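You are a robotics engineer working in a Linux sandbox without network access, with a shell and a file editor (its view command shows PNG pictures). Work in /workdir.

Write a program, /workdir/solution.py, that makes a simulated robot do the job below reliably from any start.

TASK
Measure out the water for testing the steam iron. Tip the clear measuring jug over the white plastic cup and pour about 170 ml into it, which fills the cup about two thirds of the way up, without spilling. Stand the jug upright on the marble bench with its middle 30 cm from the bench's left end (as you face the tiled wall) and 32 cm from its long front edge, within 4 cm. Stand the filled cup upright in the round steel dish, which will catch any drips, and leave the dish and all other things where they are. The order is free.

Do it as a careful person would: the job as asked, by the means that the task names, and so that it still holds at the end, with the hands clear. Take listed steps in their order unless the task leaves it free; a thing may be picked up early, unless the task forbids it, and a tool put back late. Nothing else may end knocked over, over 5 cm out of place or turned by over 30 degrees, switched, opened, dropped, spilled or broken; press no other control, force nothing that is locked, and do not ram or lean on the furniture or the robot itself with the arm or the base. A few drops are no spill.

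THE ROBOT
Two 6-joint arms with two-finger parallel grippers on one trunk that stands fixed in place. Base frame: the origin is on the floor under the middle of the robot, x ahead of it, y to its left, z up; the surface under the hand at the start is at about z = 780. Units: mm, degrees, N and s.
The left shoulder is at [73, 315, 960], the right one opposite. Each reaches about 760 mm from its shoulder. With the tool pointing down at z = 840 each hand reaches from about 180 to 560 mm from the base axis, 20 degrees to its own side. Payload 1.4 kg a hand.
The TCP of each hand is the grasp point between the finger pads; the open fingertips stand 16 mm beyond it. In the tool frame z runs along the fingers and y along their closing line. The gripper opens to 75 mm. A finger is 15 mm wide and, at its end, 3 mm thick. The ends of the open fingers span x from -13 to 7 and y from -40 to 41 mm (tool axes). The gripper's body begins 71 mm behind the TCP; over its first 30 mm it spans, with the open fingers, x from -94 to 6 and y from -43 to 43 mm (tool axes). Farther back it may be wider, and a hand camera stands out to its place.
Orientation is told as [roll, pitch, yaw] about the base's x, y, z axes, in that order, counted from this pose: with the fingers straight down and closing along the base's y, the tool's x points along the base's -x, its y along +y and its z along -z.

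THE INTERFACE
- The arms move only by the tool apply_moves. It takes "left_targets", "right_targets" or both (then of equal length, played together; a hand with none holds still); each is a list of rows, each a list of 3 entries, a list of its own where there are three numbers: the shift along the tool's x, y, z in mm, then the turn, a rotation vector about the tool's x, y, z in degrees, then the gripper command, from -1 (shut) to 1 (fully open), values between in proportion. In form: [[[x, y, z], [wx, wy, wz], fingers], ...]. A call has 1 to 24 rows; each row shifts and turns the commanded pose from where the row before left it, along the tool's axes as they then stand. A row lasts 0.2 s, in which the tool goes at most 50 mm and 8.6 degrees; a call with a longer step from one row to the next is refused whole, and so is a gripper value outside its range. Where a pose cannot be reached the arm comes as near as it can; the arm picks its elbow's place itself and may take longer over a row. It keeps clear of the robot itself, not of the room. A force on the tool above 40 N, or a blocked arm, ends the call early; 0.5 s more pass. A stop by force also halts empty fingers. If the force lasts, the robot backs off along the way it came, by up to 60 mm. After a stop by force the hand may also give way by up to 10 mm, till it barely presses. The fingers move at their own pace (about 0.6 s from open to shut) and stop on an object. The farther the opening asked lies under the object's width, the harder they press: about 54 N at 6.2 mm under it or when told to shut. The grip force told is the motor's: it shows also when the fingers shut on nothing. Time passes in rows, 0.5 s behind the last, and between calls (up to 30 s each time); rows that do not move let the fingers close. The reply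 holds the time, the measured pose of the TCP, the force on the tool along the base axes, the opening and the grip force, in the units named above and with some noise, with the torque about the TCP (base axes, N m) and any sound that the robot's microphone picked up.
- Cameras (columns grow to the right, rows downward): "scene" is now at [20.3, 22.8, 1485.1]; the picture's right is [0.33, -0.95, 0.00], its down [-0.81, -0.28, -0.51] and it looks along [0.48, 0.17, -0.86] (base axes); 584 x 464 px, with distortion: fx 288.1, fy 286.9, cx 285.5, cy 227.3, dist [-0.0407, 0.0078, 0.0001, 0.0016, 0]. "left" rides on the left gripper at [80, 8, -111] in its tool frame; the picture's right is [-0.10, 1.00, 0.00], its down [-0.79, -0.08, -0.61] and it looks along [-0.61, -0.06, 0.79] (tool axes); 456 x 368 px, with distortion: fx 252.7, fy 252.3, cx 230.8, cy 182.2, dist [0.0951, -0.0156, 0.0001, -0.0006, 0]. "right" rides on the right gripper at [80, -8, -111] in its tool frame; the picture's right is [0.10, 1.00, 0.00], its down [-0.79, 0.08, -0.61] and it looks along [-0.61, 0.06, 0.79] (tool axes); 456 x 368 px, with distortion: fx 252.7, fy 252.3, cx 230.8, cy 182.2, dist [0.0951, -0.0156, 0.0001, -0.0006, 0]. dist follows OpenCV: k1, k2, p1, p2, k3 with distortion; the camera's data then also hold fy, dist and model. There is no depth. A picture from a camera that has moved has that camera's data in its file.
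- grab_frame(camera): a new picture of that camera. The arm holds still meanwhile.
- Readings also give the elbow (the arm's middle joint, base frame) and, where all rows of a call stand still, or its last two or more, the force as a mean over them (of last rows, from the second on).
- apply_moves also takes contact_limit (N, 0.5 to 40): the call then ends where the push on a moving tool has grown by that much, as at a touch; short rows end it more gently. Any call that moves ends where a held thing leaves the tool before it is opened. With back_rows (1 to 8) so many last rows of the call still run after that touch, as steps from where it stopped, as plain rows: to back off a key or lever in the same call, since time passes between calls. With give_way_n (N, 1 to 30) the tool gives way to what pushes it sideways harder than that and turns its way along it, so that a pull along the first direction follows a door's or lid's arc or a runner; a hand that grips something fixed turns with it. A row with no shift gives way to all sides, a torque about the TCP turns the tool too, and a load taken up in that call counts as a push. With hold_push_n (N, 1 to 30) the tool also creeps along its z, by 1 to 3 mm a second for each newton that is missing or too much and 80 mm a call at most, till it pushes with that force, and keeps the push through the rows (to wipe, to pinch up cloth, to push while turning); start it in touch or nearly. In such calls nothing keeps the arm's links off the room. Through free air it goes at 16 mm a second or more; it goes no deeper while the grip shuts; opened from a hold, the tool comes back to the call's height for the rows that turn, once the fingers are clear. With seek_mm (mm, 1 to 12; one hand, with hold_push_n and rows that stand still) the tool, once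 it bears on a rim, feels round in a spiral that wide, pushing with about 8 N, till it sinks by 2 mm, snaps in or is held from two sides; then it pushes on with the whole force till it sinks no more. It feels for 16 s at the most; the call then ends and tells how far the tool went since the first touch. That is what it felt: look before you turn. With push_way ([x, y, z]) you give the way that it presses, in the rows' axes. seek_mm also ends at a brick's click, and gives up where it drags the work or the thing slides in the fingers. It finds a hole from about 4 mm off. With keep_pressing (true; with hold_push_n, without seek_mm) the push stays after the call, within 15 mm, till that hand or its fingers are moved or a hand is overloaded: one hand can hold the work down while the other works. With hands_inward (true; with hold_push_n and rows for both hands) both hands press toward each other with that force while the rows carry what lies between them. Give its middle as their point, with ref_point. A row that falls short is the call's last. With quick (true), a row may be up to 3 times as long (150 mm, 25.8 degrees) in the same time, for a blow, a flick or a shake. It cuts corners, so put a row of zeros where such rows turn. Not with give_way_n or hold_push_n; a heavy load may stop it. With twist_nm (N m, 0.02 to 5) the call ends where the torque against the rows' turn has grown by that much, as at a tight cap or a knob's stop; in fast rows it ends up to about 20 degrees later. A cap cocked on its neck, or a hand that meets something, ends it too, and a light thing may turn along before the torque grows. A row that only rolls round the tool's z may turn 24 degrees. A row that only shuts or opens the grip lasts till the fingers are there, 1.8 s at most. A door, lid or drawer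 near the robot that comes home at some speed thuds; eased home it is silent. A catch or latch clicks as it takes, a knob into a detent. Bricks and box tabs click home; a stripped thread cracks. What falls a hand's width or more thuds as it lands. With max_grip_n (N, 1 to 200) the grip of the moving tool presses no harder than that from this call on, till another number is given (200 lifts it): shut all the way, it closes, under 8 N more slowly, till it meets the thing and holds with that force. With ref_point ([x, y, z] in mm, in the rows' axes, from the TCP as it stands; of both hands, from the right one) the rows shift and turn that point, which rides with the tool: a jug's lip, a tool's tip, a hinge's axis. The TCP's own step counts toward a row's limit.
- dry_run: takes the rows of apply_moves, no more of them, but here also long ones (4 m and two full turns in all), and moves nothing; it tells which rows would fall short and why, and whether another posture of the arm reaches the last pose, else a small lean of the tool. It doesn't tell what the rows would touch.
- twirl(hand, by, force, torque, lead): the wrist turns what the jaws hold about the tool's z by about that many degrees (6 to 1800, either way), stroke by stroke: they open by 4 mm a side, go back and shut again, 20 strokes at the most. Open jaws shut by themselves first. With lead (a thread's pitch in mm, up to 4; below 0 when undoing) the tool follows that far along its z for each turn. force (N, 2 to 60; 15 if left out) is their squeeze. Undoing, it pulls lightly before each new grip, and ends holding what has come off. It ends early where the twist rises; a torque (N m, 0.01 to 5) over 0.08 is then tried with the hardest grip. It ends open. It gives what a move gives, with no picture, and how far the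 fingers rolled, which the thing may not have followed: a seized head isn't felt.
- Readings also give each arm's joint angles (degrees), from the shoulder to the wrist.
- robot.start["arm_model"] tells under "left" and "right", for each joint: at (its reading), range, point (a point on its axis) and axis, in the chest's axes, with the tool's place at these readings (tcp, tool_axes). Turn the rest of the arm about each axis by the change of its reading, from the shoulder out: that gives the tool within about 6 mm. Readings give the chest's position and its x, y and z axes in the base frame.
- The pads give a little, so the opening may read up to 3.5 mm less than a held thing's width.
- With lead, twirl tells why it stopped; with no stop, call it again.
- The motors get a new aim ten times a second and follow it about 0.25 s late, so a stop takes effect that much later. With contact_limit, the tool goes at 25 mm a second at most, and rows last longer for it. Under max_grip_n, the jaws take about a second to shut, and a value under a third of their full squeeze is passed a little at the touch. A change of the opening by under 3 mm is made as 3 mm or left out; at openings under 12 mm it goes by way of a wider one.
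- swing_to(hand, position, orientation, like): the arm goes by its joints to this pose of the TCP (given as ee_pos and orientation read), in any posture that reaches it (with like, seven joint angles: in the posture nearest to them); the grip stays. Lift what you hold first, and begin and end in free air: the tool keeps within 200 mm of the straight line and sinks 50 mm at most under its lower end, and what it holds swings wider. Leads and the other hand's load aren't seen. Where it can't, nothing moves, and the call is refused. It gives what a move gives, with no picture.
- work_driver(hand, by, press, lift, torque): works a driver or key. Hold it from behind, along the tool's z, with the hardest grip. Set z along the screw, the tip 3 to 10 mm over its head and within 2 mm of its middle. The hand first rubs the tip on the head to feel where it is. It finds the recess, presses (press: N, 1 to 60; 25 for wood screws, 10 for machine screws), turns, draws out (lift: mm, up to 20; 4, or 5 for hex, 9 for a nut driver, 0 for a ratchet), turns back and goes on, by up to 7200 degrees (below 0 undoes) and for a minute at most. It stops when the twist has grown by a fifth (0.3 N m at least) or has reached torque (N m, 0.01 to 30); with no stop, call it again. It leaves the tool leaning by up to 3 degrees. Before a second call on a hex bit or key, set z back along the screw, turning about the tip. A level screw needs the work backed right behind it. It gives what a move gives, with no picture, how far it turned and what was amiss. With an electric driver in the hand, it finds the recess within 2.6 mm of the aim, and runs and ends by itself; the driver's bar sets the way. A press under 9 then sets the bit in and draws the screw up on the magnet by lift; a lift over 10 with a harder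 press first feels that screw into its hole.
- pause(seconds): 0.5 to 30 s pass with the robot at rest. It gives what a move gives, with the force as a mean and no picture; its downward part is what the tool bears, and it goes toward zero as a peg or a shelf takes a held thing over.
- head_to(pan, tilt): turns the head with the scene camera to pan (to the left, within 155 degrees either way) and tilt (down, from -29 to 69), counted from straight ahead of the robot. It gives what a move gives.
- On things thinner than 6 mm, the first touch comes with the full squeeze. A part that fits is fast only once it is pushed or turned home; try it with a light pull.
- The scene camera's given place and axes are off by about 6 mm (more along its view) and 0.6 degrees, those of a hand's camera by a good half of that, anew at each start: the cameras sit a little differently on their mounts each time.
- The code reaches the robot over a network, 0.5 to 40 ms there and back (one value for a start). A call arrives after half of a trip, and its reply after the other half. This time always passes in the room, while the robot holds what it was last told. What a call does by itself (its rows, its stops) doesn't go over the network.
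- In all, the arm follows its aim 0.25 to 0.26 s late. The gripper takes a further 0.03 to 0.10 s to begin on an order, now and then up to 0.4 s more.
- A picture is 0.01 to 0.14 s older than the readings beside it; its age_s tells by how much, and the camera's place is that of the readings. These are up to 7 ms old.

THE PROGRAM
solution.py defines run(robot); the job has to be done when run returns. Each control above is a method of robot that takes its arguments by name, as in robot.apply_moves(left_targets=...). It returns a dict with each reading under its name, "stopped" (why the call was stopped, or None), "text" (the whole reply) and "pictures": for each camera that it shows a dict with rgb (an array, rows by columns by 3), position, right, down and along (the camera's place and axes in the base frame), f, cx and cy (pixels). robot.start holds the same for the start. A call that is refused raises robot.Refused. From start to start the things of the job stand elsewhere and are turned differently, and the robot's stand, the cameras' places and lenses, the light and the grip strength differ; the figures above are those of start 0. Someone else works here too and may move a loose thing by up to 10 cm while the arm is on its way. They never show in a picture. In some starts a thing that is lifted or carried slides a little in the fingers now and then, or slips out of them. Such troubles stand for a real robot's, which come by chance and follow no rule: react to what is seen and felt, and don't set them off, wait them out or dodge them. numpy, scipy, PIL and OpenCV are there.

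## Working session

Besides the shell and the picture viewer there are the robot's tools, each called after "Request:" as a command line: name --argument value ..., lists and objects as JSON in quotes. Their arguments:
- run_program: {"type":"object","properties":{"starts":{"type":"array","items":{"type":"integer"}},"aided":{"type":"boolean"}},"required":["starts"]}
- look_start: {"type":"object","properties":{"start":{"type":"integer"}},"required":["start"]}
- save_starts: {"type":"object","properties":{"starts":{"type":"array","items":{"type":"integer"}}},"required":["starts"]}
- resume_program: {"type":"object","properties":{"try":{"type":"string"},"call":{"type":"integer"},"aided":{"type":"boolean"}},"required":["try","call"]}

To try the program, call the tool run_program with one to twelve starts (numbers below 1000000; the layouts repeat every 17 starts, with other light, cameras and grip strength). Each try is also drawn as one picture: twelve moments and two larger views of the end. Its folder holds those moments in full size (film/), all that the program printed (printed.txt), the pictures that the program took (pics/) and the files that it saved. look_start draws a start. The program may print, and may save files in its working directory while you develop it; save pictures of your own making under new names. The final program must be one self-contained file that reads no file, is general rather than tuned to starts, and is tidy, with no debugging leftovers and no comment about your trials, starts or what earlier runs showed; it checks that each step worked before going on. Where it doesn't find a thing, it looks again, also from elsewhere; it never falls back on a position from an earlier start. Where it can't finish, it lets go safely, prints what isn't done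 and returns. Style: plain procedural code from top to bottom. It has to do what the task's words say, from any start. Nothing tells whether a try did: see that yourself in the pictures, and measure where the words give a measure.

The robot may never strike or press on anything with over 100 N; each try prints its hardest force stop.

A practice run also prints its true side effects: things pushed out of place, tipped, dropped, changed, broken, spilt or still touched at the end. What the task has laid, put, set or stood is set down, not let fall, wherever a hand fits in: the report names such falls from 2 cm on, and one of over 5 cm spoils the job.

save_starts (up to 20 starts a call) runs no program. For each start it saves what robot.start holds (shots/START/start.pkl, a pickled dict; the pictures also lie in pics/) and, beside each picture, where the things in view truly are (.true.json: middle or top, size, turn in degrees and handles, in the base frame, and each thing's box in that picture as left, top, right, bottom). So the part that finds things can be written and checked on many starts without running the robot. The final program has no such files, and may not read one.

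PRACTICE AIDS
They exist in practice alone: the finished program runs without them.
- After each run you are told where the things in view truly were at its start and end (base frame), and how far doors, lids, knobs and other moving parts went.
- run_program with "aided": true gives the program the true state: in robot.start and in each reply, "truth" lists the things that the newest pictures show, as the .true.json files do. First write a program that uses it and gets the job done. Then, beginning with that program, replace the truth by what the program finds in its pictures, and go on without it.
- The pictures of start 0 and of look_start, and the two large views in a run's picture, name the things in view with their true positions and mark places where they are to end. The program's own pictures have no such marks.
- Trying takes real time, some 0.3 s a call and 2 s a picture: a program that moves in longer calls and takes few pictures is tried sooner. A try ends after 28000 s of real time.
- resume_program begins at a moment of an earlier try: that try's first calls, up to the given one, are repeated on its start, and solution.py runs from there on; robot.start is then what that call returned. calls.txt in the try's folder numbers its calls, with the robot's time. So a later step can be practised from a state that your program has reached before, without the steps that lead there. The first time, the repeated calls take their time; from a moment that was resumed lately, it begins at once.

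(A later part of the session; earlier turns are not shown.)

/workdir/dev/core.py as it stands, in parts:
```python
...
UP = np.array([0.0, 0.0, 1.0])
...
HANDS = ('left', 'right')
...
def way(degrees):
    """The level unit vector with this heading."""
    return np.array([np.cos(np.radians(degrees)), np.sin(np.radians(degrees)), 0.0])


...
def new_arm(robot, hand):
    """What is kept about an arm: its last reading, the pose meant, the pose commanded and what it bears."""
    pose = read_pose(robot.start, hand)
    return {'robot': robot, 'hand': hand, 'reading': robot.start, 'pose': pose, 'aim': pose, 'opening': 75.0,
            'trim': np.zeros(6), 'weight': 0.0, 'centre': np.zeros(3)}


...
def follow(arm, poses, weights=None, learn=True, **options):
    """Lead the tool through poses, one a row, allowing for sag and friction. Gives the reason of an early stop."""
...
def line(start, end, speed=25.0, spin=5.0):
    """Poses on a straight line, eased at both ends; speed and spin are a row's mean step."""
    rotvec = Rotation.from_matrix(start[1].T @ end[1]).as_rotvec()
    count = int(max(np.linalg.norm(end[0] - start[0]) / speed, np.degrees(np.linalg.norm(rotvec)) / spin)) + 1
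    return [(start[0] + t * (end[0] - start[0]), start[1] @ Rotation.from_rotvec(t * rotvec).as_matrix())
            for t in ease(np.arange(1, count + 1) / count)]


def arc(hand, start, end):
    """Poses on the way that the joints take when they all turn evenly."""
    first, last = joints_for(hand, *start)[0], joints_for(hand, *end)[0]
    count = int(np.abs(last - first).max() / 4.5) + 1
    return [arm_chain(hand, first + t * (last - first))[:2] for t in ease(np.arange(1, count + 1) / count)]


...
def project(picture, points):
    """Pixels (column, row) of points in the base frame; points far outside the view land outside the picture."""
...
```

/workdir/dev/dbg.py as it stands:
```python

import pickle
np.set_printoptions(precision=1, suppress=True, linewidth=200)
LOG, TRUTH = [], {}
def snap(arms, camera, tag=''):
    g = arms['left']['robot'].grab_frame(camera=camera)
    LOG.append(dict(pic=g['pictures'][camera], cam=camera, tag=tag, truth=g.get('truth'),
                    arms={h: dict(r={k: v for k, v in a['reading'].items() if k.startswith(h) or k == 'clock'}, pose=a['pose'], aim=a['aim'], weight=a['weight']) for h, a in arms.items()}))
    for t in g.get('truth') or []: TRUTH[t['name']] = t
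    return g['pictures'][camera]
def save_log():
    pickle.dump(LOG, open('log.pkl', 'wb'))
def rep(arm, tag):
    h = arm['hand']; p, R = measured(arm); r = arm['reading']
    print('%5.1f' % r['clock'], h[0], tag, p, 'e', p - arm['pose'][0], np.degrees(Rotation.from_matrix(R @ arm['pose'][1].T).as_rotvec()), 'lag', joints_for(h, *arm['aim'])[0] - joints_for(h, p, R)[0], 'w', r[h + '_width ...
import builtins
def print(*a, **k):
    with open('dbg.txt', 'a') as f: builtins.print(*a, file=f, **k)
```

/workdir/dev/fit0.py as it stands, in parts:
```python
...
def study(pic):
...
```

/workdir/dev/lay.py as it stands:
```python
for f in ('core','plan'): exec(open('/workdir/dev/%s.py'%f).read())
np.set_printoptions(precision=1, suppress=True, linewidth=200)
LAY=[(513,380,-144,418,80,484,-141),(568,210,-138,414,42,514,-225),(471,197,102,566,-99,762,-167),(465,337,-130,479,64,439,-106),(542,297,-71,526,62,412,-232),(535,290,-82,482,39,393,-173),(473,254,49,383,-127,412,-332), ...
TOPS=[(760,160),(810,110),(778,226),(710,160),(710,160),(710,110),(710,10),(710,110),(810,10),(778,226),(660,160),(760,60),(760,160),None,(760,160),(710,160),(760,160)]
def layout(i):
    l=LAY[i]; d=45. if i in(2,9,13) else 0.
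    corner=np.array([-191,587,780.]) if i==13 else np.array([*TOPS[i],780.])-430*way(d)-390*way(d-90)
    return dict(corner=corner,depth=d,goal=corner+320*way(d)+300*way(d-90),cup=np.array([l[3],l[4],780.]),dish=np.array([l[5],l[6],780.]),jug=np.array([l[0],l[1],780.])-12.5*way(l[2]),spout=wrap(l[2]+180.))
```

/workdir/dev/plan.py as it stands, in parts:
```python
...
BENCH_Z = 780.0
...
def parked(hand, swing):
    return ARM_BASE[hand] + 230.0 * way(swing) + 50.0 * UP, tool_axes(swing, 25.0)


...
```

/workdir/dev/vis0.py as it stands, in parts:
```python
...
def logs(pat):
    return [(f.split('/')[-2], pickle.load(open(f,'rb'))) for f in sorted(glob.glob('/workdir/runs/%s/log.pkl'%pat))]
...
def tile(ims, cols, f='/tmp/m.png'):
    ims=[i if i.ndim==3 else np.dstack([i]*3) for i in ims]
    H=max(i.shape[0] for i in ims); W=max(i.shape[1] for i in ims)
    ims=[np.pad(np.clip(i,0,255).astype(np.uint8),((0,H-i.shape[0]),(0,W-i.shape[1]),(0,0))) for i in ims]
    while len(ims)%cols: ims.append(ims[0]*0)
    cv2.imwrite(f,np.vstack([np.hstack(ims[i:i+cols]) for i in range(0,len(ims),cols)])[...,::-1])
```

```bash
cd /workdir; cat dev/vis0.py dev/fit0.py dev/shape.py dev/mont.py
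```

```text
exec(open('/workdir/dev/lay.py').read()); import pickle, glob, sys
def logs(pat):
    return [(f.split('/')[-2], pickle.load(open(f,'rb'))) for f in sorted(glob.glob('/workdir/runs/%s/log.pkl'%pat))]
def get(log, cam, tag): return next((e for e in log if e['cam']==cam and e['tag']==tag), None)
def tile(ims, cols, f='/tmp/m.png'):
    ims=[i if i.ndim==3 else np.dstack([i]*3) for i in ims]
    H=max(i.shape[0] for i in ims); W=max(i.shape[1] for i in ims)
    ims=[np.pad(np.clip(i,0,255).astype(np.uint8),((0,H-i.shape[0]),(0,W-i.shape[1]),(0,0))) for i in ims]
    while len(ims)%cols: ims.append(ims[0]*0)
    cv2.imwrite(f,np.vstack([np.hstack(ims[i:i+cols]) for i in range(0,len(ims),cols)])[...,::-1])
exec(open('/workdir/dev/vis0.py').read())
def study(pic):
    logs = np.log(cv2.GaussianBlur(pic['rgb'].astype(np.float32), (0, 0), 0.7) + 12.0)
    gx, gy = cv2.Sobel(logs, -1, 1, 0) / 8, cv2.Sobel(logs, -1, 0, 1) / 8
    xx, xy, yy = (gx * gx).mean(2), (gx * gy).mean(2), (gy * gy).mean(2)
    floor = 15.0 * np.percentile(xx + yy, 25) + 0.004 ** 2
    teal = logs[..., 1:].mean(2) - logs[..., 0]
    pic['edges'] = np.dstack([yy - xx, -2 * xy]) / (xx + yy + floor)[..., None]
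    pic['teal'] = teal; pic['light'] = logs.mean(2)
    return pic
def sample(im, px):
    px = np.asarray(px, np.float32)
    return cv2.remap(im, px[..., 0], px[..., 1], cv2.INTER_LINEAR)
def edge_score(pic, edges, P, T):
    a = project(pic, P); d = project(pic, P + T) - a
    e = sample(edges, a)
    return (e[..., 0] * (d[..., 0] ** 2 - d[..., 1] ** 2) + e[..., 1] * 2 * d[..., 0] * d[..., 1]) / ((d ** 2).sum(-1) + 1e-9)
def ring(r, z, n=48):
    a = np.arange(n) * 2 * np.pi / n
    return np.column_stack([r * np.cos(a), r * np.sin(a), np.full(n, z)]), np.column_stack([-np.sin(a), np.cos(a), 0 * a])
def flanks(r0, r1, h, eye, n=16):
    slope = (r1 - r0) / h; a0 = np.arctan2(eye[1], eye[0]); c = np.arccos(np.clip((r0 + slope * eye[2]) / flat(eye), -1, 1))
    z = np.linspace(0.05 * h, 0.95 * h, n); P = []; T = []
    for a in (a0 - c, a0 + c):
        P.append(np.column_stack([(r0 + slope * z) * np.cos(a), (r0 + slope * z) * np.sin(a), z])); T.append(np.tile([slope * np.cos(a), slope * np.sin(a), 1], (n, 1)))
    return np.vstack(P), np.vstack(T)
def search(score, start, spread, rounds=12, count=200, rng=np.random.default_rng(0)):
    mean, cov = np.array(start, float), np.diag(np.square(spread)).astype(float)
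    for k in range(rounds):
        X = rng.multivariate_normal(mean, cov, count); X[0] = mean
        s = score(X, k); top = X[np.argsort(-s)[:count // 8]]
        cov = 0.3 * cov + 0.7 * (top - mean).T @ (top - mean) / len(top); mean = top.mean(0)
    return mean, score(mean[None], rounds)[0]
def moved(X, P, foot, axes, mid=70):
    Rm = Rotation.from_rotvec(np.radians(X[:, 3:6])).as_matrix() @ axes
    return np.einsum('kij,nj->kni', Rm, P - [0, 0, mid]) + (foot + axes[:, 2] * mid + X[:, :3])[:, None], Rm
def draw(pic, P, sc=2, col=(255, 0, 0), im=None):
    if im is None: im = cv2.resize(pic['rgb'], None, fx=sc, fy=sc, interpolation=cv2.INTER_CUBIC)
    for u in project(pic, P): cv2.circle(im, (int(round(u[0] * sc + sc / 2 - .5)), int(round(u[1] * sc + sc / 2 - .5))), 1, col, -1)
    return im
def true_jug(e, log):
    for ee in log[log.index(e)::-1] if False else [x for x in log[:[id(y) for y in log].index(id(e)) + 1]][::-1]:
        for t in ee['truth'] or []:
            if 'jug' in t['name']:
                sp = t['yaw'] + 180; ax = jug_axes(sp, t['tilt'])
                return np.array(t['handles'][0]) - ax @ [-93, 0, 80], sp, t['tilt']
exec(open('/workdir/dev/fit0.py').read())
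from scipy.optimize import minimize
L=dict(logs('03[34]*'))
items=[]
for run,log in L.items():
    for tag in ('over','pre80'):
        e=get(log,'left',tag); pic=study(e['pic']); foot,sp,_=true_jug(e,log); ax=jug_axes(sp,0)
        items.append(dict(run=run,tag=tag,pic=pic,foot=foot,ax=ax,eye=ax.T@(pic['position']-foot),x=np.array([0,0,0,0,0,0,75.]),bl=[cv2.GaussianBlur(pic['edges'],(0,0),s) for s in (3,1.8,.8)]))
SH=dict(r0=48.,r1=59.5,zf=4.,rf=46.,A=14.,W=26.,wall=1.5,ht=122.,hx=-91.,hr=16.,ex=-94.,ez=38.,a=5.,b=10.)
def curves(S,eye):
    th=np.radians(np.arange(0,360,6.)); 
    def rim(th):
        r=S['r1']+S['A']*np.exp(-(wrap(np.degrees(th))/S['W'])**2); return np.column_stack([r*np.cos(th),r*np.sin(th),145+0*th])
    parts=[(rim(th),(rim(th+.01)-rim(th))),ring(S['r0'],0.5,24),ring(S['rf'],S['zf'],24),flanks(S['r0'],S['r1'],145,eye,20)]
    k=np.radians(np.linspace(10,80,4)); 
    C=np.vstack([np.column_stack([np.linspace(-61,S['hx']+S['hr'],3),np.full(3,S['ht'])]),np.column_stack([S['hx']+S['hr']-S['hr']*np.sin(k),S['ht']-S['hr']+S['hr']*np.cos(k)]),np.linspace([S['hx'],S['ht']-S['hr']],[S['ex'],S['ez']+4],14)])
    C=np.column_stack([C[:,0],0*C[:,0],C[:,1]]); T=np.gradient(C,axis=0); T/=np.linalg.norm(T,axis=1,keepdims=True)
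    n=np.cross(T,eye-C); n/=np.linalg.norm(n,axis=1,keepdims=True); u=np.cross(T,[0,1,0]); nu=(n*u).sum(1); nv=n[:,1]
    off=((S['a']-3)*np.sign(nu))[:,None]*u+((S['b']-3)*np.sign(nv))[:,None]*[0,1,0]+3*n
    parts+=[(C+off,T),(C-off,T),(np.array([[S['ex'],0,S['ez']]]*2),np.array([[1,0,0],[1,0,0]]))]
    P=np.vstack([p[0] for p in parts]); T=np.vstack([p[1] for p in parts]); return P,T/np.linalg.norm(T,axis=1,keepdims=True)
def score(it,S,X,lev,prior=True):
    P,T=curves(S,it['eye']); W,Rm=moved(X,P,it['foot'],it['ax']); s=edge_score(it['pic'],it['bl'][lev],W,np.einsum('kij,nj->kni',Rm,T)).sum(1)
    p,t=ring(1,0,40); r=S['r0']+(S['r1']-S['r0'])*X[:,6]/145-S['wall']
    Pw=p[None]*r[:,None,None]+(X[:,6]-70)[:,None,None]*UP
    W2=np.einsum('kij,knj->kni',Rm,Pw)+(it['foot']+70*UP+X[:,:3])[:,None]
    s+=edge_score(it['pic'],it['bl'][lev],W2,np.einsum('kij,nj->kni',Rm,t)).sum(1)
    it['W']=np.vstack([W[0],W2[0]])
    return s/(len(P)+40)-0.001*((X[:,:6]/[10,10,10,3,3,3])**2).sum(1)
if __name__=='__main__':
  for rnd in range(4):
    for it in items:
        if rnd==0: it['x'],it['s']=max((search(lambda X,k:score(it,SH,X,min(k//6,2)),it['x'],[10,10,10,3,3,3,10],22,400) for _ in range(2)),key=lambda r:r[1])
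        else: it['x'],it['s']=search(lambda X,k:score(it,SH,X,2),it['x'],[1.5,1.5,1.5,.7,.7,1.5,1.5],12,200)
        Rm=Rotation.from_rotvec(np.radians(it['x'][3:6])).as_matrix()@it['ax']; it['R']=Rm; it['F']=it['foot']+70*UP+it['x'][:3]-70*Rm[:,2]; it['eye']=Rm.T@(it['pic']['position']-it['F'])
    for sweep in range(2):
      for k in SH:
        vals=SH[k]+np.linspace(-1,1,9)*(4 if rnd<2 else 1.5)*(0.4 if k in('r0','r1','wall','rf','a') else 1)
        SH[k]=vals[np.argmax([sum(score(it,dict(SH,**{k:v}),it['x'][None],1 if rnd==0 else 2)[0] for it in items) for v in vals])]
    print({k:round(float(v),1) for k,v in SH.items()},np.mean([it['s'] for it in items]),flush=True)
  for it in items: print(it['run'],it['tag'],it['x'],'%.2f'%it['s'])
  pickle.dump((SH,[{k:v for k,v in it.items() if k!='bl'} for it in items]),open('/tmp/shape.pkl','wb'))
import sys, pickle, glob, numpy as np, cv2
exec(open('/workdir/dev/core.py').read())
# usage: mont.py RUN|- CAM "tagprefix,.." cols scale [crop y0:y1,x0:x1 | @name:half]
run = sys.argv[1]
f = sorted(glob.glob('/workdir/runs/*/log.pkl'))[-1] if run == '-' else glob.glob('/workdir/runs/%s*/log.pkl' % run)[0]
log = pickle.load(open(f, 'rb'))
cam, tags, cols, sc = sys.argv[2], sys.argv[3].split(','), int(sys.argv[4]), float(sys.argv[5])
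ims = []
for i, e in enumerate(log):
    if cam != '*' and e['cam'] not in cam: continue
    if not any(e['tag'].startswith(t) or t == str(i) for t in tags): continue
    im = e['pic']['rgb'][..., ::-1]
    if len(sys.argv) > 6:
        c = sys.argv[6]
        if c[0] == '@':
            name, half = c[1:].split(':'); half = int(half)
            cs = [t['centre'] for ee in log[:i + 1] for t in ee['truth'] or [] if name in t['name']]
            u = project(e['pic'], np.array(cs[-1]) + (UP * 40 if 'cup' in name else 0)); b = [int(u[0]), int(u[1])] * 2
            im = cv2.getRectSubPix(np.ascontiguousarray(im), (2 * half, 2 * half), ((b[0] + b[2]) // 2 + .5, (b[1] + b[3]) // 2 + .5))
        else:
            (y0, y1), (x0, x1) = [map(int, p.split(':')) for p in c.split(',')]
            im = im[y0:y1, x0:x1]
    if e['cam'] != 'scene': im = im[::-1, ::-1]
    im = cv2.resize(im, None, fx=sc, fy=sc, interpolation=cv2.INTER_CUBIC)
    cv2.putText(im, '%d %s' % (i, e['tag']), (3, 14), 0, .5, (0, 255, 255), 1)
    ims.append(im)
H = max(i.shape[0] for i in ims); W = max(i.shape[1] for i in ims)
ims = [np.pad(i, ((0, H - i.shape[0]), (0, W - i.shape[1]), (0, 0))) for i in ims]
while len(ims) % cols: ims.append(ims[0] * 0)
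cv2.imwrite('/tmp/m.png', np.vstack([np.hstack(ims[i:i + cols]) for i in range(0, len(ims), cols)]))
print(f, len(log), len(ims))
```

```bash
cd /workdir; cat dev/lay.py; ls runs | tail -30; ls shots; cat > dev/s1.py <<'EOF'
def park(arm, swing):
    p, R = arm['pose']
    follow(arm, line((p, R), (np.array([p[0], p[1], max(p[2], 985.)]), R), 30) + [])
    follow(arm, arc(arm['hand'], arm['pose'], parked(arm['hand'], swing)))
def run(robot):
    try:
        arms = {h: new_arm(robot, h) for h in HANDS}; L, Rr = arms['left'], arms['right']
        pan, tilt = robot.start['head pan, tilt']
        print(pan, tilt)
        park(L, 80 if pan < 40 else 20); park(Rr, -75)
        snap(arms, 'scene', 'survey')
        for p, t in ((pan + 25, 55), (pan - 25, 55), (pan, 45)):
            robot.head_to(pan=p, tilt=t); snap(arms, 'scene', 'head %d %d' % (p, t))
    finally: save_log()
EOF
cat dev/core.py dev/plan.py dev/dbg.py dev/s1.py > solution.py
```

```text
for f in ('core','plan'): exec(open('/workdir/dev/%s.py'%f).read())
np.set_printoptions(precision=1, suppress=True, linewidth=200)
LAY=[(513,380,-144,418,80,484,-141),(568,210,-138,414,42,514,-225),(471,197,102,566,-99,762,-167),(465,337,-130,479,64,439,-106),(542,297,-71,526,62,412,-232),(535,290,-82,482,39,393,-173),(473,254,49,383,-127,412,-332),(514,200,-80,469,2,442,-240),(527,253,99,451,-69,444,-238),(574,79,118,578,-133,744,-231),(453,272,-94,415,98,364,-211),(422,161,-162,415,-47,509,-297),(512,399,133,427,83,434,-165),(127,587,131,277,202,456,149),(532,253,37,430,71,406,-160),(428,267,118,473,-24,430,-216),(600,232,-157,582,80,465,-233)]
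TOPS=[(760,160),(810,110),(778,226),(710,160),(710,160),(710,110),(710,10),(710,110),(810,10),(778,226),(660,160),(760,60),(760,160),None,(760,160),(710,160),(760,160)]
def layout(i):
    l=LAY[i]; d=45. if i in(2,9,13) else 0.
    corner=np.array([-191,587,780.]) if i==13 else np.array([*TOPS[i],780.])-430*way(d)-390*way(d-90)
    return dict(corner=corner,depth=d,goal=corner+320*way(d)+300*way(d-90),cup=np.array([l[3],l[4],780.]),dish=np.array([l[5],l[6],780.]),jug=np.array([l[0],l[1],780.])-12.5*way(l[2]),spout=wrap(l[2]+180.))
028_start8
029_start8
030_start5
030_start8
031_start1
031_start11
031_start18
031_start25
031_start28
031_start8
032_start5
032_start8
033_start22
034_start17
034_start18
034_start19
034_start20
034_start21
034_start23
034_start24
034_start25
035_start19
035_start25
036_start17
036_start19
036_start25
037_start25
038_start19
039_start17
039_start19
0
1
10
11
12
13
14
15
16
2
3
4
5
6
7
8
9
```

Request:
run_program --starts '[0,1,2,3,4,5,6,7,8,9,10,11]' --aided true

```text
start 0: the program ran to its end; ended at 16 s after 11 calls; force stops 0; side effects: none; picture: runs/040_start0/film.png
truly, at the start (base frame, mm): measuring jug middle [513.0, 380.0, 852.0], turned -144.0 degrees; plastic cup middle [418.0, 80.0, 830.0], turned -14.0 degrees; marble bench top top [760.0, 160.0, 780.0], turned -90.0 degrees; screw dish top [484.0, -141.0, 794.0], turned 176.0 degrees; steel parts dish middle [484.0, -141.0, 801.0], turned 176.0 degrees
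truly, at the end (base frame, mm): measuring jug middle [513.0, 380.0, 852.0], turned -144.0 degrees; plastic cup middle [418.0, 80.0, 830.0], turned -14.0 degrees; marble bench top top [760.0, 160.0, 780.0], turned -90.0 degrees; screw dish top [484.0, -141.0, 794.0], turned 176.0 degrees

start 1: the program ran to its end; ended at 17 s after 11 calls; force stops 0; side effects: none; picture: runs/040_start1/film.png
truly, at the start (base frame, mm): measuring jug middle [568.0, 210.0, 852.0], turned -138.0 degrees; plastic cup middle [414.0, 42.0, 830.0], turned 167.0 degrees; marble bench top top [810.0, 110.0, 780.0], turned -90.0 degrees; screw dish top [514.0, -225.0, 794.0], turned -90.0 degrees; steel parts dish middle [514.0, -225.0, 801.0], turned -90.0 degrees
truly, at the end (base frame, mm): measuring jug middle [568.0, 210.0, 852.0], turned -138.0 degrees; plastic cup middle [414.0, 42.0, 830.0], turned 167.0 degrees; marble bench top top [810.0, 110.0, 780.0], turned -90.0 degrees; screw dish top [514.0, -225.0, 794.0], turned -90.0 degrees

start 2: the program ran to its end; ended at 17 s after 11 calls; force stops 0; side effects: none; picture: runs/040_start2/film.png
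truly, at the start (base frame, mm): measuring jug middle [471.0, 197.0, 852.0], turned 102.0 degrees; plastic cup middle [566.0, -99.0, 830.0], turned 93.0 degrees; marble bench top top [778.0, 226.0, 780.0], turned -45.0 degrees; screw dish top [762.0, -167.0, 794.0], turned -18.0 degrees; steel parts dish middle [762.0, -167.0, 801.0], turned -18.0 degrees
truly, at the end (base frame, mm): measuring jug middle [471.0, 197.0, 852.0], turned 102.0 degrees; plastic cup middle [566.0, -99.0, 830.0], turned 93.0 degrees; marble bench top top [778.0, 226.0, 780.0], turned -45.0 degrees; screw dish top [762.0, -167.0, 794.0], turned -18.0 degrees

start 3: the program ran to its end; ended at 16 s after 11 calls; force stops 0; side effects: none; picture: runs/040_start3/film.png
truly, at the start (base frame, mm): measuring jug middle [465.0, 337.0, 852.0], turned -130.0 degrees; plastic cup middle [479.0, 64.0, 830.0], turned 81.0 degrees; marble bench top top [710.0, 160.0, 780.0], turned -90.0 degrees; screw dish top [439.0, -106.0, 794.0], turned 5.0 degrees; steel parts dish middle [439.0, -106.0, 801.0], turned 5.0 degrees; iron heel cover middle [842.0, -393.0, 813.0], turned -112.0 degrees
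truly, at the end (base frame, mm): measuring jug middle [465.0, 337.0, 852.0], turned -130.0 degrees; plastic cup middle [479.0, 64.0, 830.0], turned 81.0 degrees; marble bench top top [710.0, 160.0, 780.0], turned -90.0 degrees; screw dish top [439.0, -106.0, 794.0], turned 5.0 degrees

start 4: the program ran to its end; ended at 16 s after 11 calls; force stops 0; side effects: none; picture: runs/040_start4/film.png
truly, at the start (base frame, mm): measuring jug middle [542.0, 297.0, 852.0], turned -71.0 degrees; plastic cup middle [526.0, 62.0, 830.0], turned -68.0 degrees; marble bench top top [710.0, 160.0, 780.0], turned -90.0 degrees; screw dish top [412.0, -232.0, 794.0], turned -121.0 degrees; steel parts dish middle [412.0, -232.0, 801.0], turned -121.0 degrees; iron heel cover middle [842.0, -393.0, 813.0], turned -112.0 degrees
truly, at the end (base frame, mm): measuring jug middle [542.0, 297.0, 852.0], turned -71.0 degrees; plastic cup middle [526.0, 62.0, 830.0], turned -68.0 degrees; marble bench top top [710.0, 160.0, 780.0], turned -90.0 degrees; screw dish top [412.0, -232.0, 794.0], turned -121.0 degrees

start 5: the program ran to its end; ended at 16 s after 11 calls; force stops 0; side effects: none; picture: runs/040_start5/film.png
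truly, at the start (base frame, mm): measuring jug middle [535.0, 290.0, 852.0], turned -82.0 degrees; plastic cup middle [482.0, 39.0, 830.0], turned 11.0 degrees; marble bench top top [710.0, 110.0, 780.0], turned -90.0 degrees; screw dish top [393.0, -173.0, 794.0], turned -89.0 degrees; steel parts dish middle [393.0, -173.0, 801.0], turned -89.0 degrees
truly, at the end (base frame, mm): measuring jug middle [535.0, 290.0, 852.0], turned -82.0 degrees; plastic cup middle [482.0, 39.0, 830.0], turned 11.0 degrees; marble bench top top [710.0, 110.0, 780.0], turned -90.0 degrees; screw dish top [393.0, -173.0, 794.0], turned -89.0 degrees

start 6: the program ran to its end; ended at 17 s after 11 calls; force stops 0; side effects: none; picture: runs/040_start6/film.png
truly, at the start (base frame, mm): measuring jug middle [473.0, 254.0, 852.0], turned 49.0 degrees; plastic cup middle [383.0, -127.0, 830.0], turned -160.0 degrees; marble bench top top [710.0, 10.0, 780.0], turned -90.0 degrees; screw dish top [412.0, -332.0, 794.0], turned -83.0 degrees; steel parts dish middle [412.0, -332.0, 801.0], turned -83.0 degrees
truly, at the end (base frame, mm): measuring jug middle [473.0, 254.0, 852.0], turned 49.0 degrees; plastic cup middle [383.0, -127.0, 830.0], turned -160.0 degrees; marble bench top top [710.0, 10.0, 780.0], turned -90.0 degrees; screw dish top [412.0, -332.0, 794.0], turned -83.0 degrees; steel parts dish middle [412.0, -332.0, 801.0], turned -83.0 degrees

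start 7: the program ran to its end; ended at 17 s after 11 calls; force stops 0; side effects: none; picture: runs/040_start7/film.png
truly, at the start (base frame, mm): measuring jug middle [514.0, 200.0, 852.0], turned -80.0 degrees; plastic cup middle [469.0, 2.0, 830.0], turned 72.0 degrees; marble bench top top [710.0, 110.0, 780.0], turned -90.0 degrees; screw dish top [442.0, -240.0, 794.0], turned 147.0 degrees; steel parts dish middle [442.0, -240.0, 801.0], turned 147.0 degrees
truly, at the end (base frame, mm): measuring jug middle [514.0, 200.0, 852.0], turned -80.0 degrees; plastic cup middle [469.0, 2.0, 830.0], turned 72.0 degrees; marble bench top top [710.0, 110.0, 780.0], turned -90.0 degrees; screw dish top [442.0, -240.0, 794.0], turned 147.0 degrees

start 8: the program ran to its end; ended at 17 s after 11 calls; force stops 0; side effects: none; picture: runs/040_start8/film.png
truly, at the start (base frame, mm): measuring jug middle [527.0, 253.0, 852.0], turned 99.0 degrees; plastic cup middle [451.0, -69.0, 830.0], turned -98.0 degrees; marble bench top top [810.0, 10.0, 780.0], turned -90.0 degrees; screw dish top [444.0, -238.0, 794.0], turned -10.0 degrees; steel parts dish middle [444.0, -238.0, 801.0], turned -10.0 degrees
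truly, at the end (base frame, mm): measuring jug middle [527.0, 253.0, 852.0], turned 99.0 degrees; plastic cup middle [451.0, -69.0, 830.0], turned -98.0 degrees; marble bench top top [810.0, 10.0, 780.0], turned -90.0 degrees; screw dish top [444.0, -238.0, 794.0], turned -10.0 degrees

start 9: the program ran to its end; ended at 17 s after 11 calls; force stops 0; side effects: none; picture: runs/040_start9/film.png
truly, at the start (base frame, mm): measuring jug middle [574.0, 79.0, 852.0], turned 118.0 degrees; plastic cup middle [578.0, -133.0, 830.0], turned -106.0 degrees; marble bench top top [778.0, 226.0, 780.0], turned -45.0 degrees; screw dish top [744.0, -231.0, 794.0], turned -96.0 degrees; steel parts dish middle [744.0, -231.0, 801.0], turned -96.0 degrees
truly, at the end (base frame, mm): measuring jug middle [574.0, 79.0, 852.0], turned 118.0 degrees; plastic cup middle [578.0, -133.0, 830.0], turned -106.0 degrees; marble bench top top [778.0, 226.0, 780.0], turned -45.0 degrees; screw dish top [744.0, -231.0, 794.0], turned -96.0 degrees

start 10: the program ran to its end; ended at 17 s after 11 calls; force stops 0; side effects: none; picture: runs/040_start10/film.png
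truly, at the start (base frame, mm): measuring jug middle [453.0, 272.0, 852.0], turned -94.0 degrees; plastic cup middle [415.0, 98.0, 830.0], turned 126.0 degrees; marble bench top top [660.0, 160.0, 780.0], turned -90.0 degrees; screw dish top [364.0, -211.0, 794.0], turned 2.0 degrees; steel parts dish middle [364.0, -211.0, 801.0], turned 2.0 degrees; iron heel cover middle [792.0, -393.0, 813.0], turned -112.0 degrees; iron soleplate middle [763.0, -485.0, 815.0], turned 147.0 degrees; bit case lid middle [829.0, -250.0, 819.0], turned to -0.0 degrees (shut 0.0, open 165.0); screwdriver bit case middle [826.0, -242.0, 810.0], turned -63.0 degrees
truly, at the end (base frame, mm): measuring jug middle [453.0, 272.0, 852.0], turned -94.0 degrees; plastic cup middle [415.0, 98.0, 830.0], turned 126.0 degrees; marble bench top top [660.0, 160.0, 780.0], turned -90.0 degrees; screw dish top [364.0, -211.0, 794.0], turned 2.0 degrees; steel parts dish middle [364.0, -211.0, 801.0], turned 2.0 degrees
truly, parts that move: bit case lid turns from 0 (shut) to 165 (open) degrees: -0 at the start, -0 to -0 on the way, -0 at the end

start 11: the program ran to its end; ended at 17 s after 11 calls; force stops 0; side effects: none; picture: runs/040_start11/film.png
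truly, at the start (base frame, mm): measuring jug middle [422.0, 161.0, 852.0], turned -162.0 degrees; plastic cup middle [415.0, -47.0, 830.0], turned 115.0 degrees; marble bench top top [760.0, 60.0, 780.0], turned -90.0 degrees; screw dish top [509.0, -297.0, 794.0], turned -166.0 degrees; steel parts dish middle [509.0, -297.0, 801.0], turned -166.0 degrees
truly, at the end (base frame, mm): measuring jug middle [422.0, 161.0, 852.0], turned -162.0 degrees; plastic cup middle [415.0, -47.0, 830.0], turned 115.0 degrees; marble bench top top [760.0, 60.0, 780.0], turned -90.0 degrees; screw dish top [509.0, -297.0, 794.0], turned -166.0 degrees
```

Request:
run_program --starts '[12,13,14,15,16]' --aided true

```text
start 12: the program ran to its end; ended at 16 s after 11 calls; force stops 0; side effects: none; picture: runs/041_start12/film.png
truly, at the start (base frame, mm): measuring jug middle [512.0, 399.0, 852.0], turned 133.0 degrees; plastic cup middle [427.0, 83.0, 830.0], turned 139.0 degrees; marble bench top top [760.0, 160.0, 780.0], turned -90.0 degrees; screw dish top [434.0, -165.0, 794.0], turned -87.0 degrees; steel parts dish middle [434.0, -165.0, 801.0], turned -87.0 degrees
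truly, at the end (base frame, mm): measuring jug middle [512.0, 399.0, 852.0], turned 133.0 degrees; plastic cup middle [427.0, 83.0, 830.0], turned 139.0 degrees; marble bench top top [760.0, 160.0, 780.0], turned -90.0 degrees; screw dish top [434.0, -165.0, 794.0], turned -87.0 degrees

start 13: the program ran to its end; ended at 16 s after 11 calls; force stops 0; side effects: none; picture: runs/041_start13/film.png
truly, at the start (base frame, mm): measuring jug middle [127.0, 587.0, 852.0], turned 131.0 degrees; plastic cup middle [277.0, 202.0, 830.0], turned -39.0 degrees; screw dish top [456.0, 149.0, 794.0], turned -81.0 degrees; steel parts dish middle [456.0, 149.0, 801.0], turned -81.0 degrees
truly, at the end (base frame, mm): measuring jug middle [127.0, 587.0, 852.0], turned 131.0 degrees; plastic cup middle [277.0, 202.0, 830.0], turned -39.0 degrees; screw dish top [456.0, 149.0, 794.0], turned -81.0 degrees; steel parts dish middle [456.0, 149.0, 801.0], turned -81.0 degrees

start 14: the program ran to its end; ended at 17 s after 11 calls; force stops 0; side effects: none; picture: runs/041_start14/film.png
truly, at the start (base frame, mm): measuring jug middle [532.0, 253.0, 852.0], turned 37.0 degrees; plastic cup middle [430.0, 71.0, 830.0], turned -112.0 degrees; marble bench top top [760.0, 160.0, 780.0], turned -90.0 degrees; screw dish top [406.0, -160.0, 794.0], turned 63.0 degrees; steel parts dish middle [406.0, -160.0, 801.0], turned 63.0 degrees
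truly, at the end (base frame, mm): measuring jug middle [532.0, 253.0, 852.0], turned 37.0 degrees; plastic cup middle [430.0, 71.0, 830.0], turned -112.0 degrees; marble bench top top [760.0, 160.0, 780.0], turned -90.0 degrees; screw dish top [406.0, -160.0, 794.0], turned 63.0 degrees

start 15: the program ran to its end; ended at 16 s after 11 calls; force stops 0; side effects: none; picture: runs/041_start15/film.png
truly, at the start (base frame, mm): measuring jug middle [428.0, 267.0, 852.0], turned 118.0 degrees; plastic cup middle [473.0, -24.0, 830.0], turned 48.0 degrees; marble bench top top [710.0, 160.0, 780.0], turned -90.0 degrees; screw dish top [430.0, -216.0, 794.0], turned -20.0 degrees; steel parts dish middle [430.0, -216.0, 801.0], turned -20.0 degrees; iron heel cover middle [842.0, -393.0, 813.0], turned -112.0 degrees
truly, at the end (base frame, mm): measuring jug middle [428.0, 267.0, 852.0], turned 118.0 degrees; plastic cup middle [473.0, -24.0, 830.0], turned 48.0 degrees; marble bench top top [710.0, 160.0, 780.0], turned -90.0 degrees; screw dish top [430.0, -216.0, 794.0], turned -20.0 degrees

start 16: the program ran to its end; ended at 17 s after 11 calls; force stops 0; side effects: none; picture: runs/041_start16/film.png
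truly, at the start (base frame, mm): measuring jug middle [600.0, 232.0, 852.0], turned -157.0 degrees; plastic cup middle [582.0, 80.0, 830.0], turned 141.0 degrees; marble bench top top [760.0, 160.0, 780.0], turned -90.0 degrees; screw dish top [465.0, -233.0, 794.0], turned -99.0 degrees; steel parts dish middle [465.0, -233.0, 801.0], turned -99.0 degrees
truly, at the end (base frame, mm): measuring jug middle [600.0, 232.0, 852.0], turned -157.0 degrees; plastic cup middle [582.0, 80.0, 830.0], turned 141.0 degrees; marble bench top top [760.0, 160.0, 780.0], turned -90.0 degrees; screw dish top [465.0, -233.0, 794.0], turned -99.0 degrees
```

```bash
cd /workdir; cat > /tmp/v.py <<'EOF'
exec(open('/workdir/dev/fit0.py').read())
L=dict(logs('04[01]*'))
ks=sorted(L,key=lambda k:int(k.split('start')[1]))
tile([L[ks[i]][0]['pic']['rgb'] for i in (0,2,6,8,13,16)],3)
EOF
python3 /tmp/v.py
```

```text
(no output)
```

View /tmp/m.png

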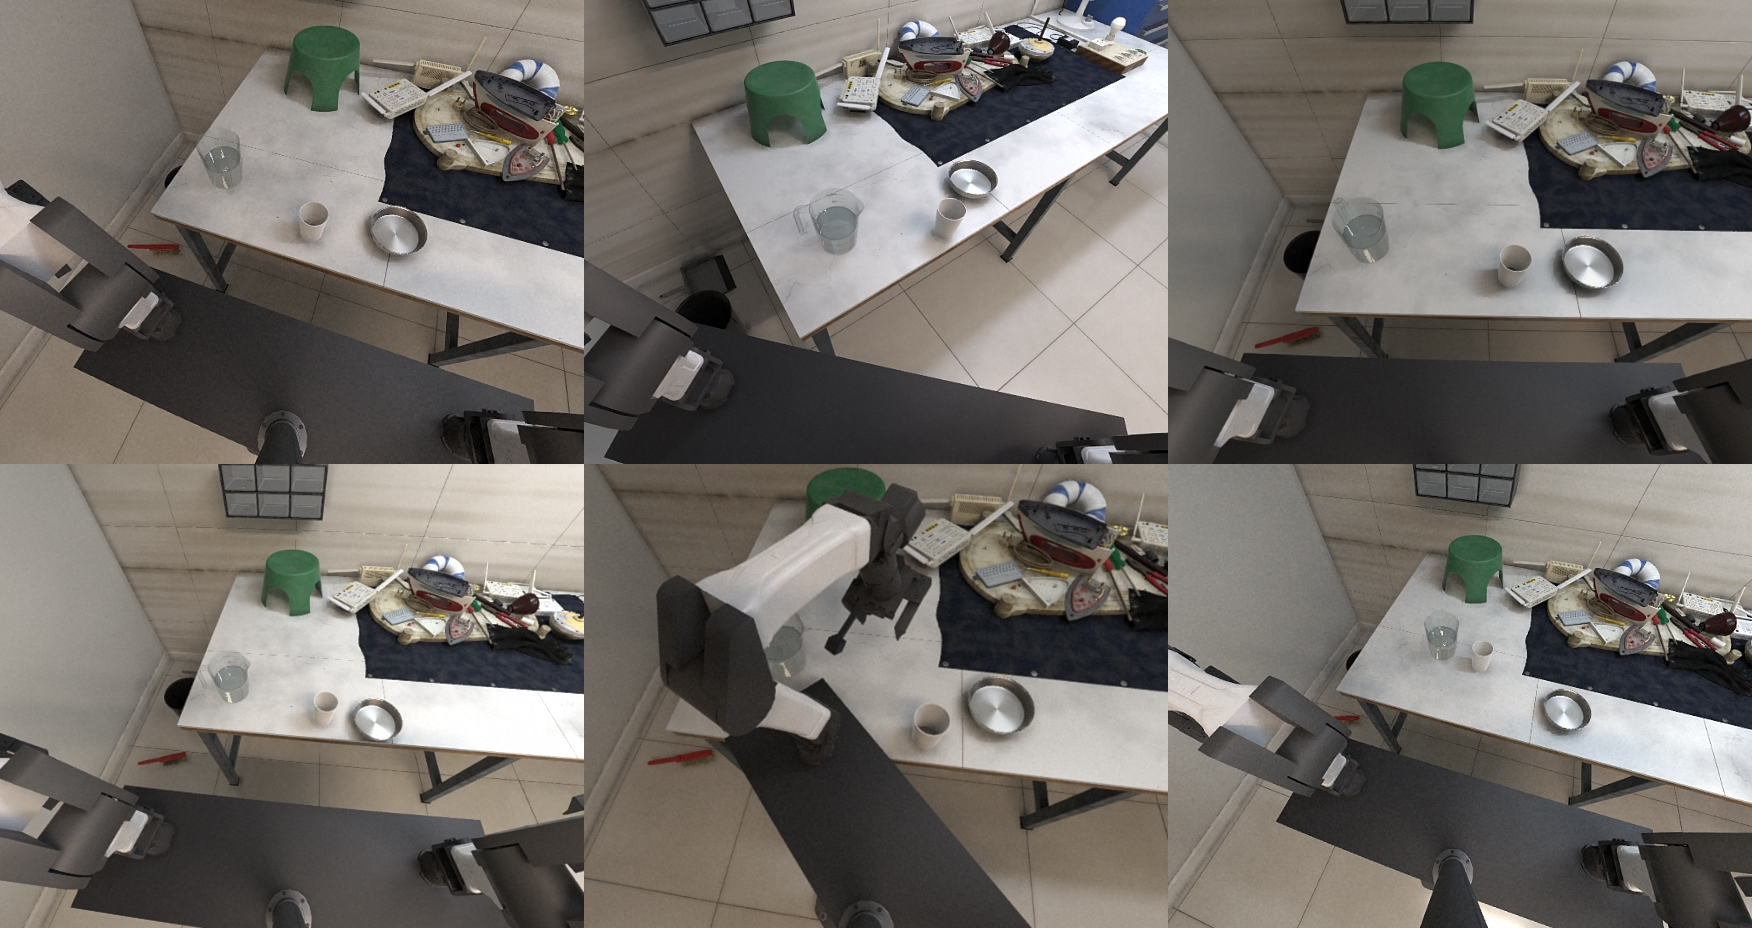

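```bash
cd /workdir; cat > /tmp/b.py <<'EOF'
exec(open('/workdir/dev/fit0.py').read()); import time
L=dict(logs('04[01]*'))
ks=sorted(L,key=lambda k:int(k.split('start')[1]))
def find_bench(picture):
    cell, half = 5.0, 260
    x, y = np.meshgrid(*[cell * np.arange(-half, half + 1)] * 2, indexing='ij')
    pixels = project(picture, np.dstack([x, y, np.full(x.shape, BENCH_Z)])).astype(np.float32)
    plan = cv2.remap(picture['light'], pixels[..., 0], pixels[..., 1], cv2.INTER_LINEAR, borderValue=np.nan)
    bright = np.nanpercentile(plan, 95)
    best = (0.0, None, None)
    for depth in np.arange(-80.0, 80.1, 1.0):
        turned = cv2.warpAffine(plan, cv2.getRotationMatrix2D((half, half), -depth, 1.0), plan.shape, borderValue=np.nan)
        white = np.clip((turned - bright + 1.1) / 0.4, 0.0, 1.0)
        front = np.nan_to_num(np.clip((np.roll(turned, -1, 0) - np.roll(turned, 1, 0)) / 0.25, -1, 1) * np.roll(white, -2, 0))
        end = np.nan_to_num(np.clip((np.roll(turned, 1, 1) - np.roll(turned, -1, 1)) / 0.25, -1, 1) * np.roll(white, 2, 1))
        front = cv2.blur(front, (160, 1), anchor=(159, 0), borderType=cv2.BORDER_CONSTANT)
        end = cv2.blur(end, (1, 140), anchor=(0, 0), borderType=cv2.BORDER_CONSTANT)
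        score = np.maximum(front, 0) * np.maximum(end, 0)
        score[:half] = 0
        i, j = np.unravel_index(np.argmax(score), score.shape)
        if score[i, j] > best[0]:
            best = (score[i, j], cell * (i - half) * way(depth) + cell * (j - half) * way(depth + 90.0) + BENCH_Z * UP, depth, front[i,j], end[i,j])
    return best
for i,k in enumerate(ks):
    S=layout(i); out=[]
    for e in L[k]:
        t=time.time(); s,c,d,f,en=find_bench(study(e['pic'])); g=c+320*way(d)+300*way(d-90)
        out.append('%.2f %.2f %4.0f %4.0f %4.0f'%(f,en,*(g-S['goal'])[:2],d-S['depth']))
    print(i,' | '.join(out),'%.1f'%(time.time()-t),flush=True)
EOF
python3 /tmp/b.py
```

```text
0 1.00 0.99    0    5    0 | 1.00 1.00    0    5    0 | 1.00 0.99    5    5    0 | 1.00 0.99    0   10    0 1.1
1 1.00 1.00  -15   -5    0 | 1.00 1.00  -15  -10    0 | 1.00 1.00  -15    0    0 | 1.00 0.99  -20   -5    0 1.2
2 0.99 1.00   -3   10   -1 | 1.00 1.00  -10    4   -1 | 1.00 0.91    4   10   -1 | 1.00 0.99   -7    7    0 1.2
3 1.00 1.00    0   -5    0 | 1.00 1.00    0   -5    0 | 1.00 1.00    0   -5    0 | 1.00 1.00    0   -5    0 1.3
4 0.99 0.98    5  -10    0 | 0.99 0.99    9   -6   -1 | 0.98 0.99    5  -10    0 | 0.99 0.99    5   -5    0 1.2
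5 0.99 0.99    3  -11   -1 | 0.99 1.00    3  -11   -1 | 0.99 0.98    3  -11   -1 | 1.00 0.98    3  -11   -1 1.1
6 1.00 1.00   -5    0    0 | 1.00 1.00   -2    0    1 | 0.99 1.00   -5    5    0 | 1.00 1.00   -7    0    1 1.1
7 1.00 1.00    5   -5    0 | 1.00 1.00    5   -5    0 | 0.82 0.21    5 -700    0 | 1.00 1.00    5   -5    0 1.2
8 0.93 1.00  -10   -5    0 | 0.96 0.99  -10   -5    0 | 0.92 1.00  -10    0    0 | 0.94 1.00  -10   -5    0 1.2
9 0.99 1.00   -4   25    0 | 0.98 1.00   -7   21    0 | 1.00 0.60    3   19    1 | 0.99 0.99   -4   18    1 1.2
10 1.00 0.98    0   10    0 | 0.92 0.96    0   10    0 | 1.00 0.99    5   10    0 | 1.00 0.97    0   10    0 1.2
11 0.99 1.00   -5   10    0 | 1.00 1.00   -5    5    0 | 0.99 1.00   -5   10    0 | 1.00 0.99   -5    5    0 1.2
12 1.00 0.98    6  -19    1 | 0.99 0.99   15   -5    0 | 1.00 1.00    0  -25    0 | 1.00 0.99   10  -20    0 1.2
13 0.82 0.23  243 -328  -44 | 0.55 0.49   -7   -0    0 | 0.27 1.00  346 -863  -91 | 0.49 0.45  -11    3    0 1.2
14 0.91 0.99    5   10    0 | 0.94 0.99    0    5    0 | 0.89 0.43    5   14   -1 | 0.92 0.99    0   10    0 1.4
15 1.00 0.99    5    5    0 | 1.00 0.97    5    5    0 | 1.00 0.99    5    0    0 | 0.99 0.99    5    5    0 1.1
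16 1.00 1.00    5    0    0 | 1.00 1.00    0    5    0 | 1.00 1.00   10    0    0 | 1.00 1.00   10    5    0 1.3
```

```bash
cd /workdir; cat > /tmp/v.py <<'EOF'
exec(open('/workdir/dev/fit0.py').read())
L=dict(logs('04[01]*'))
ks=sorted(L,key=lambda k:int(k.split('start')[1]))
ims=[]
for i in (0,2,6,8,9,16):
    S=layout(i); p=study(L[ks[i]][0]['pic'])
    for n,h in (('jug',70),('cup',50),('dish',20)):
        u=project(p,S[n]+h*UP)
        c=lambda im: cv2.resize(cv2.getRectSubPix(im,(90,90),tuple(map(float,u))),None,fx=3,fy=3,interpolation=cv2.INTER_CUBIC)
        ims.append(c(p['rgb']))
        ims.append(c((128+(p['teal']-np.median(p['teal'][p['light']>np.percentile(p['light'],80)]))*600).astype(np.float32)) if n!='dish' else c((np.hypot(*p['edges'].transpose(2,0,1))*255).astype(np.float32)))
tile(ims,6)
EOF
python3 /tmp/v.py
```

```text
(no output)
```

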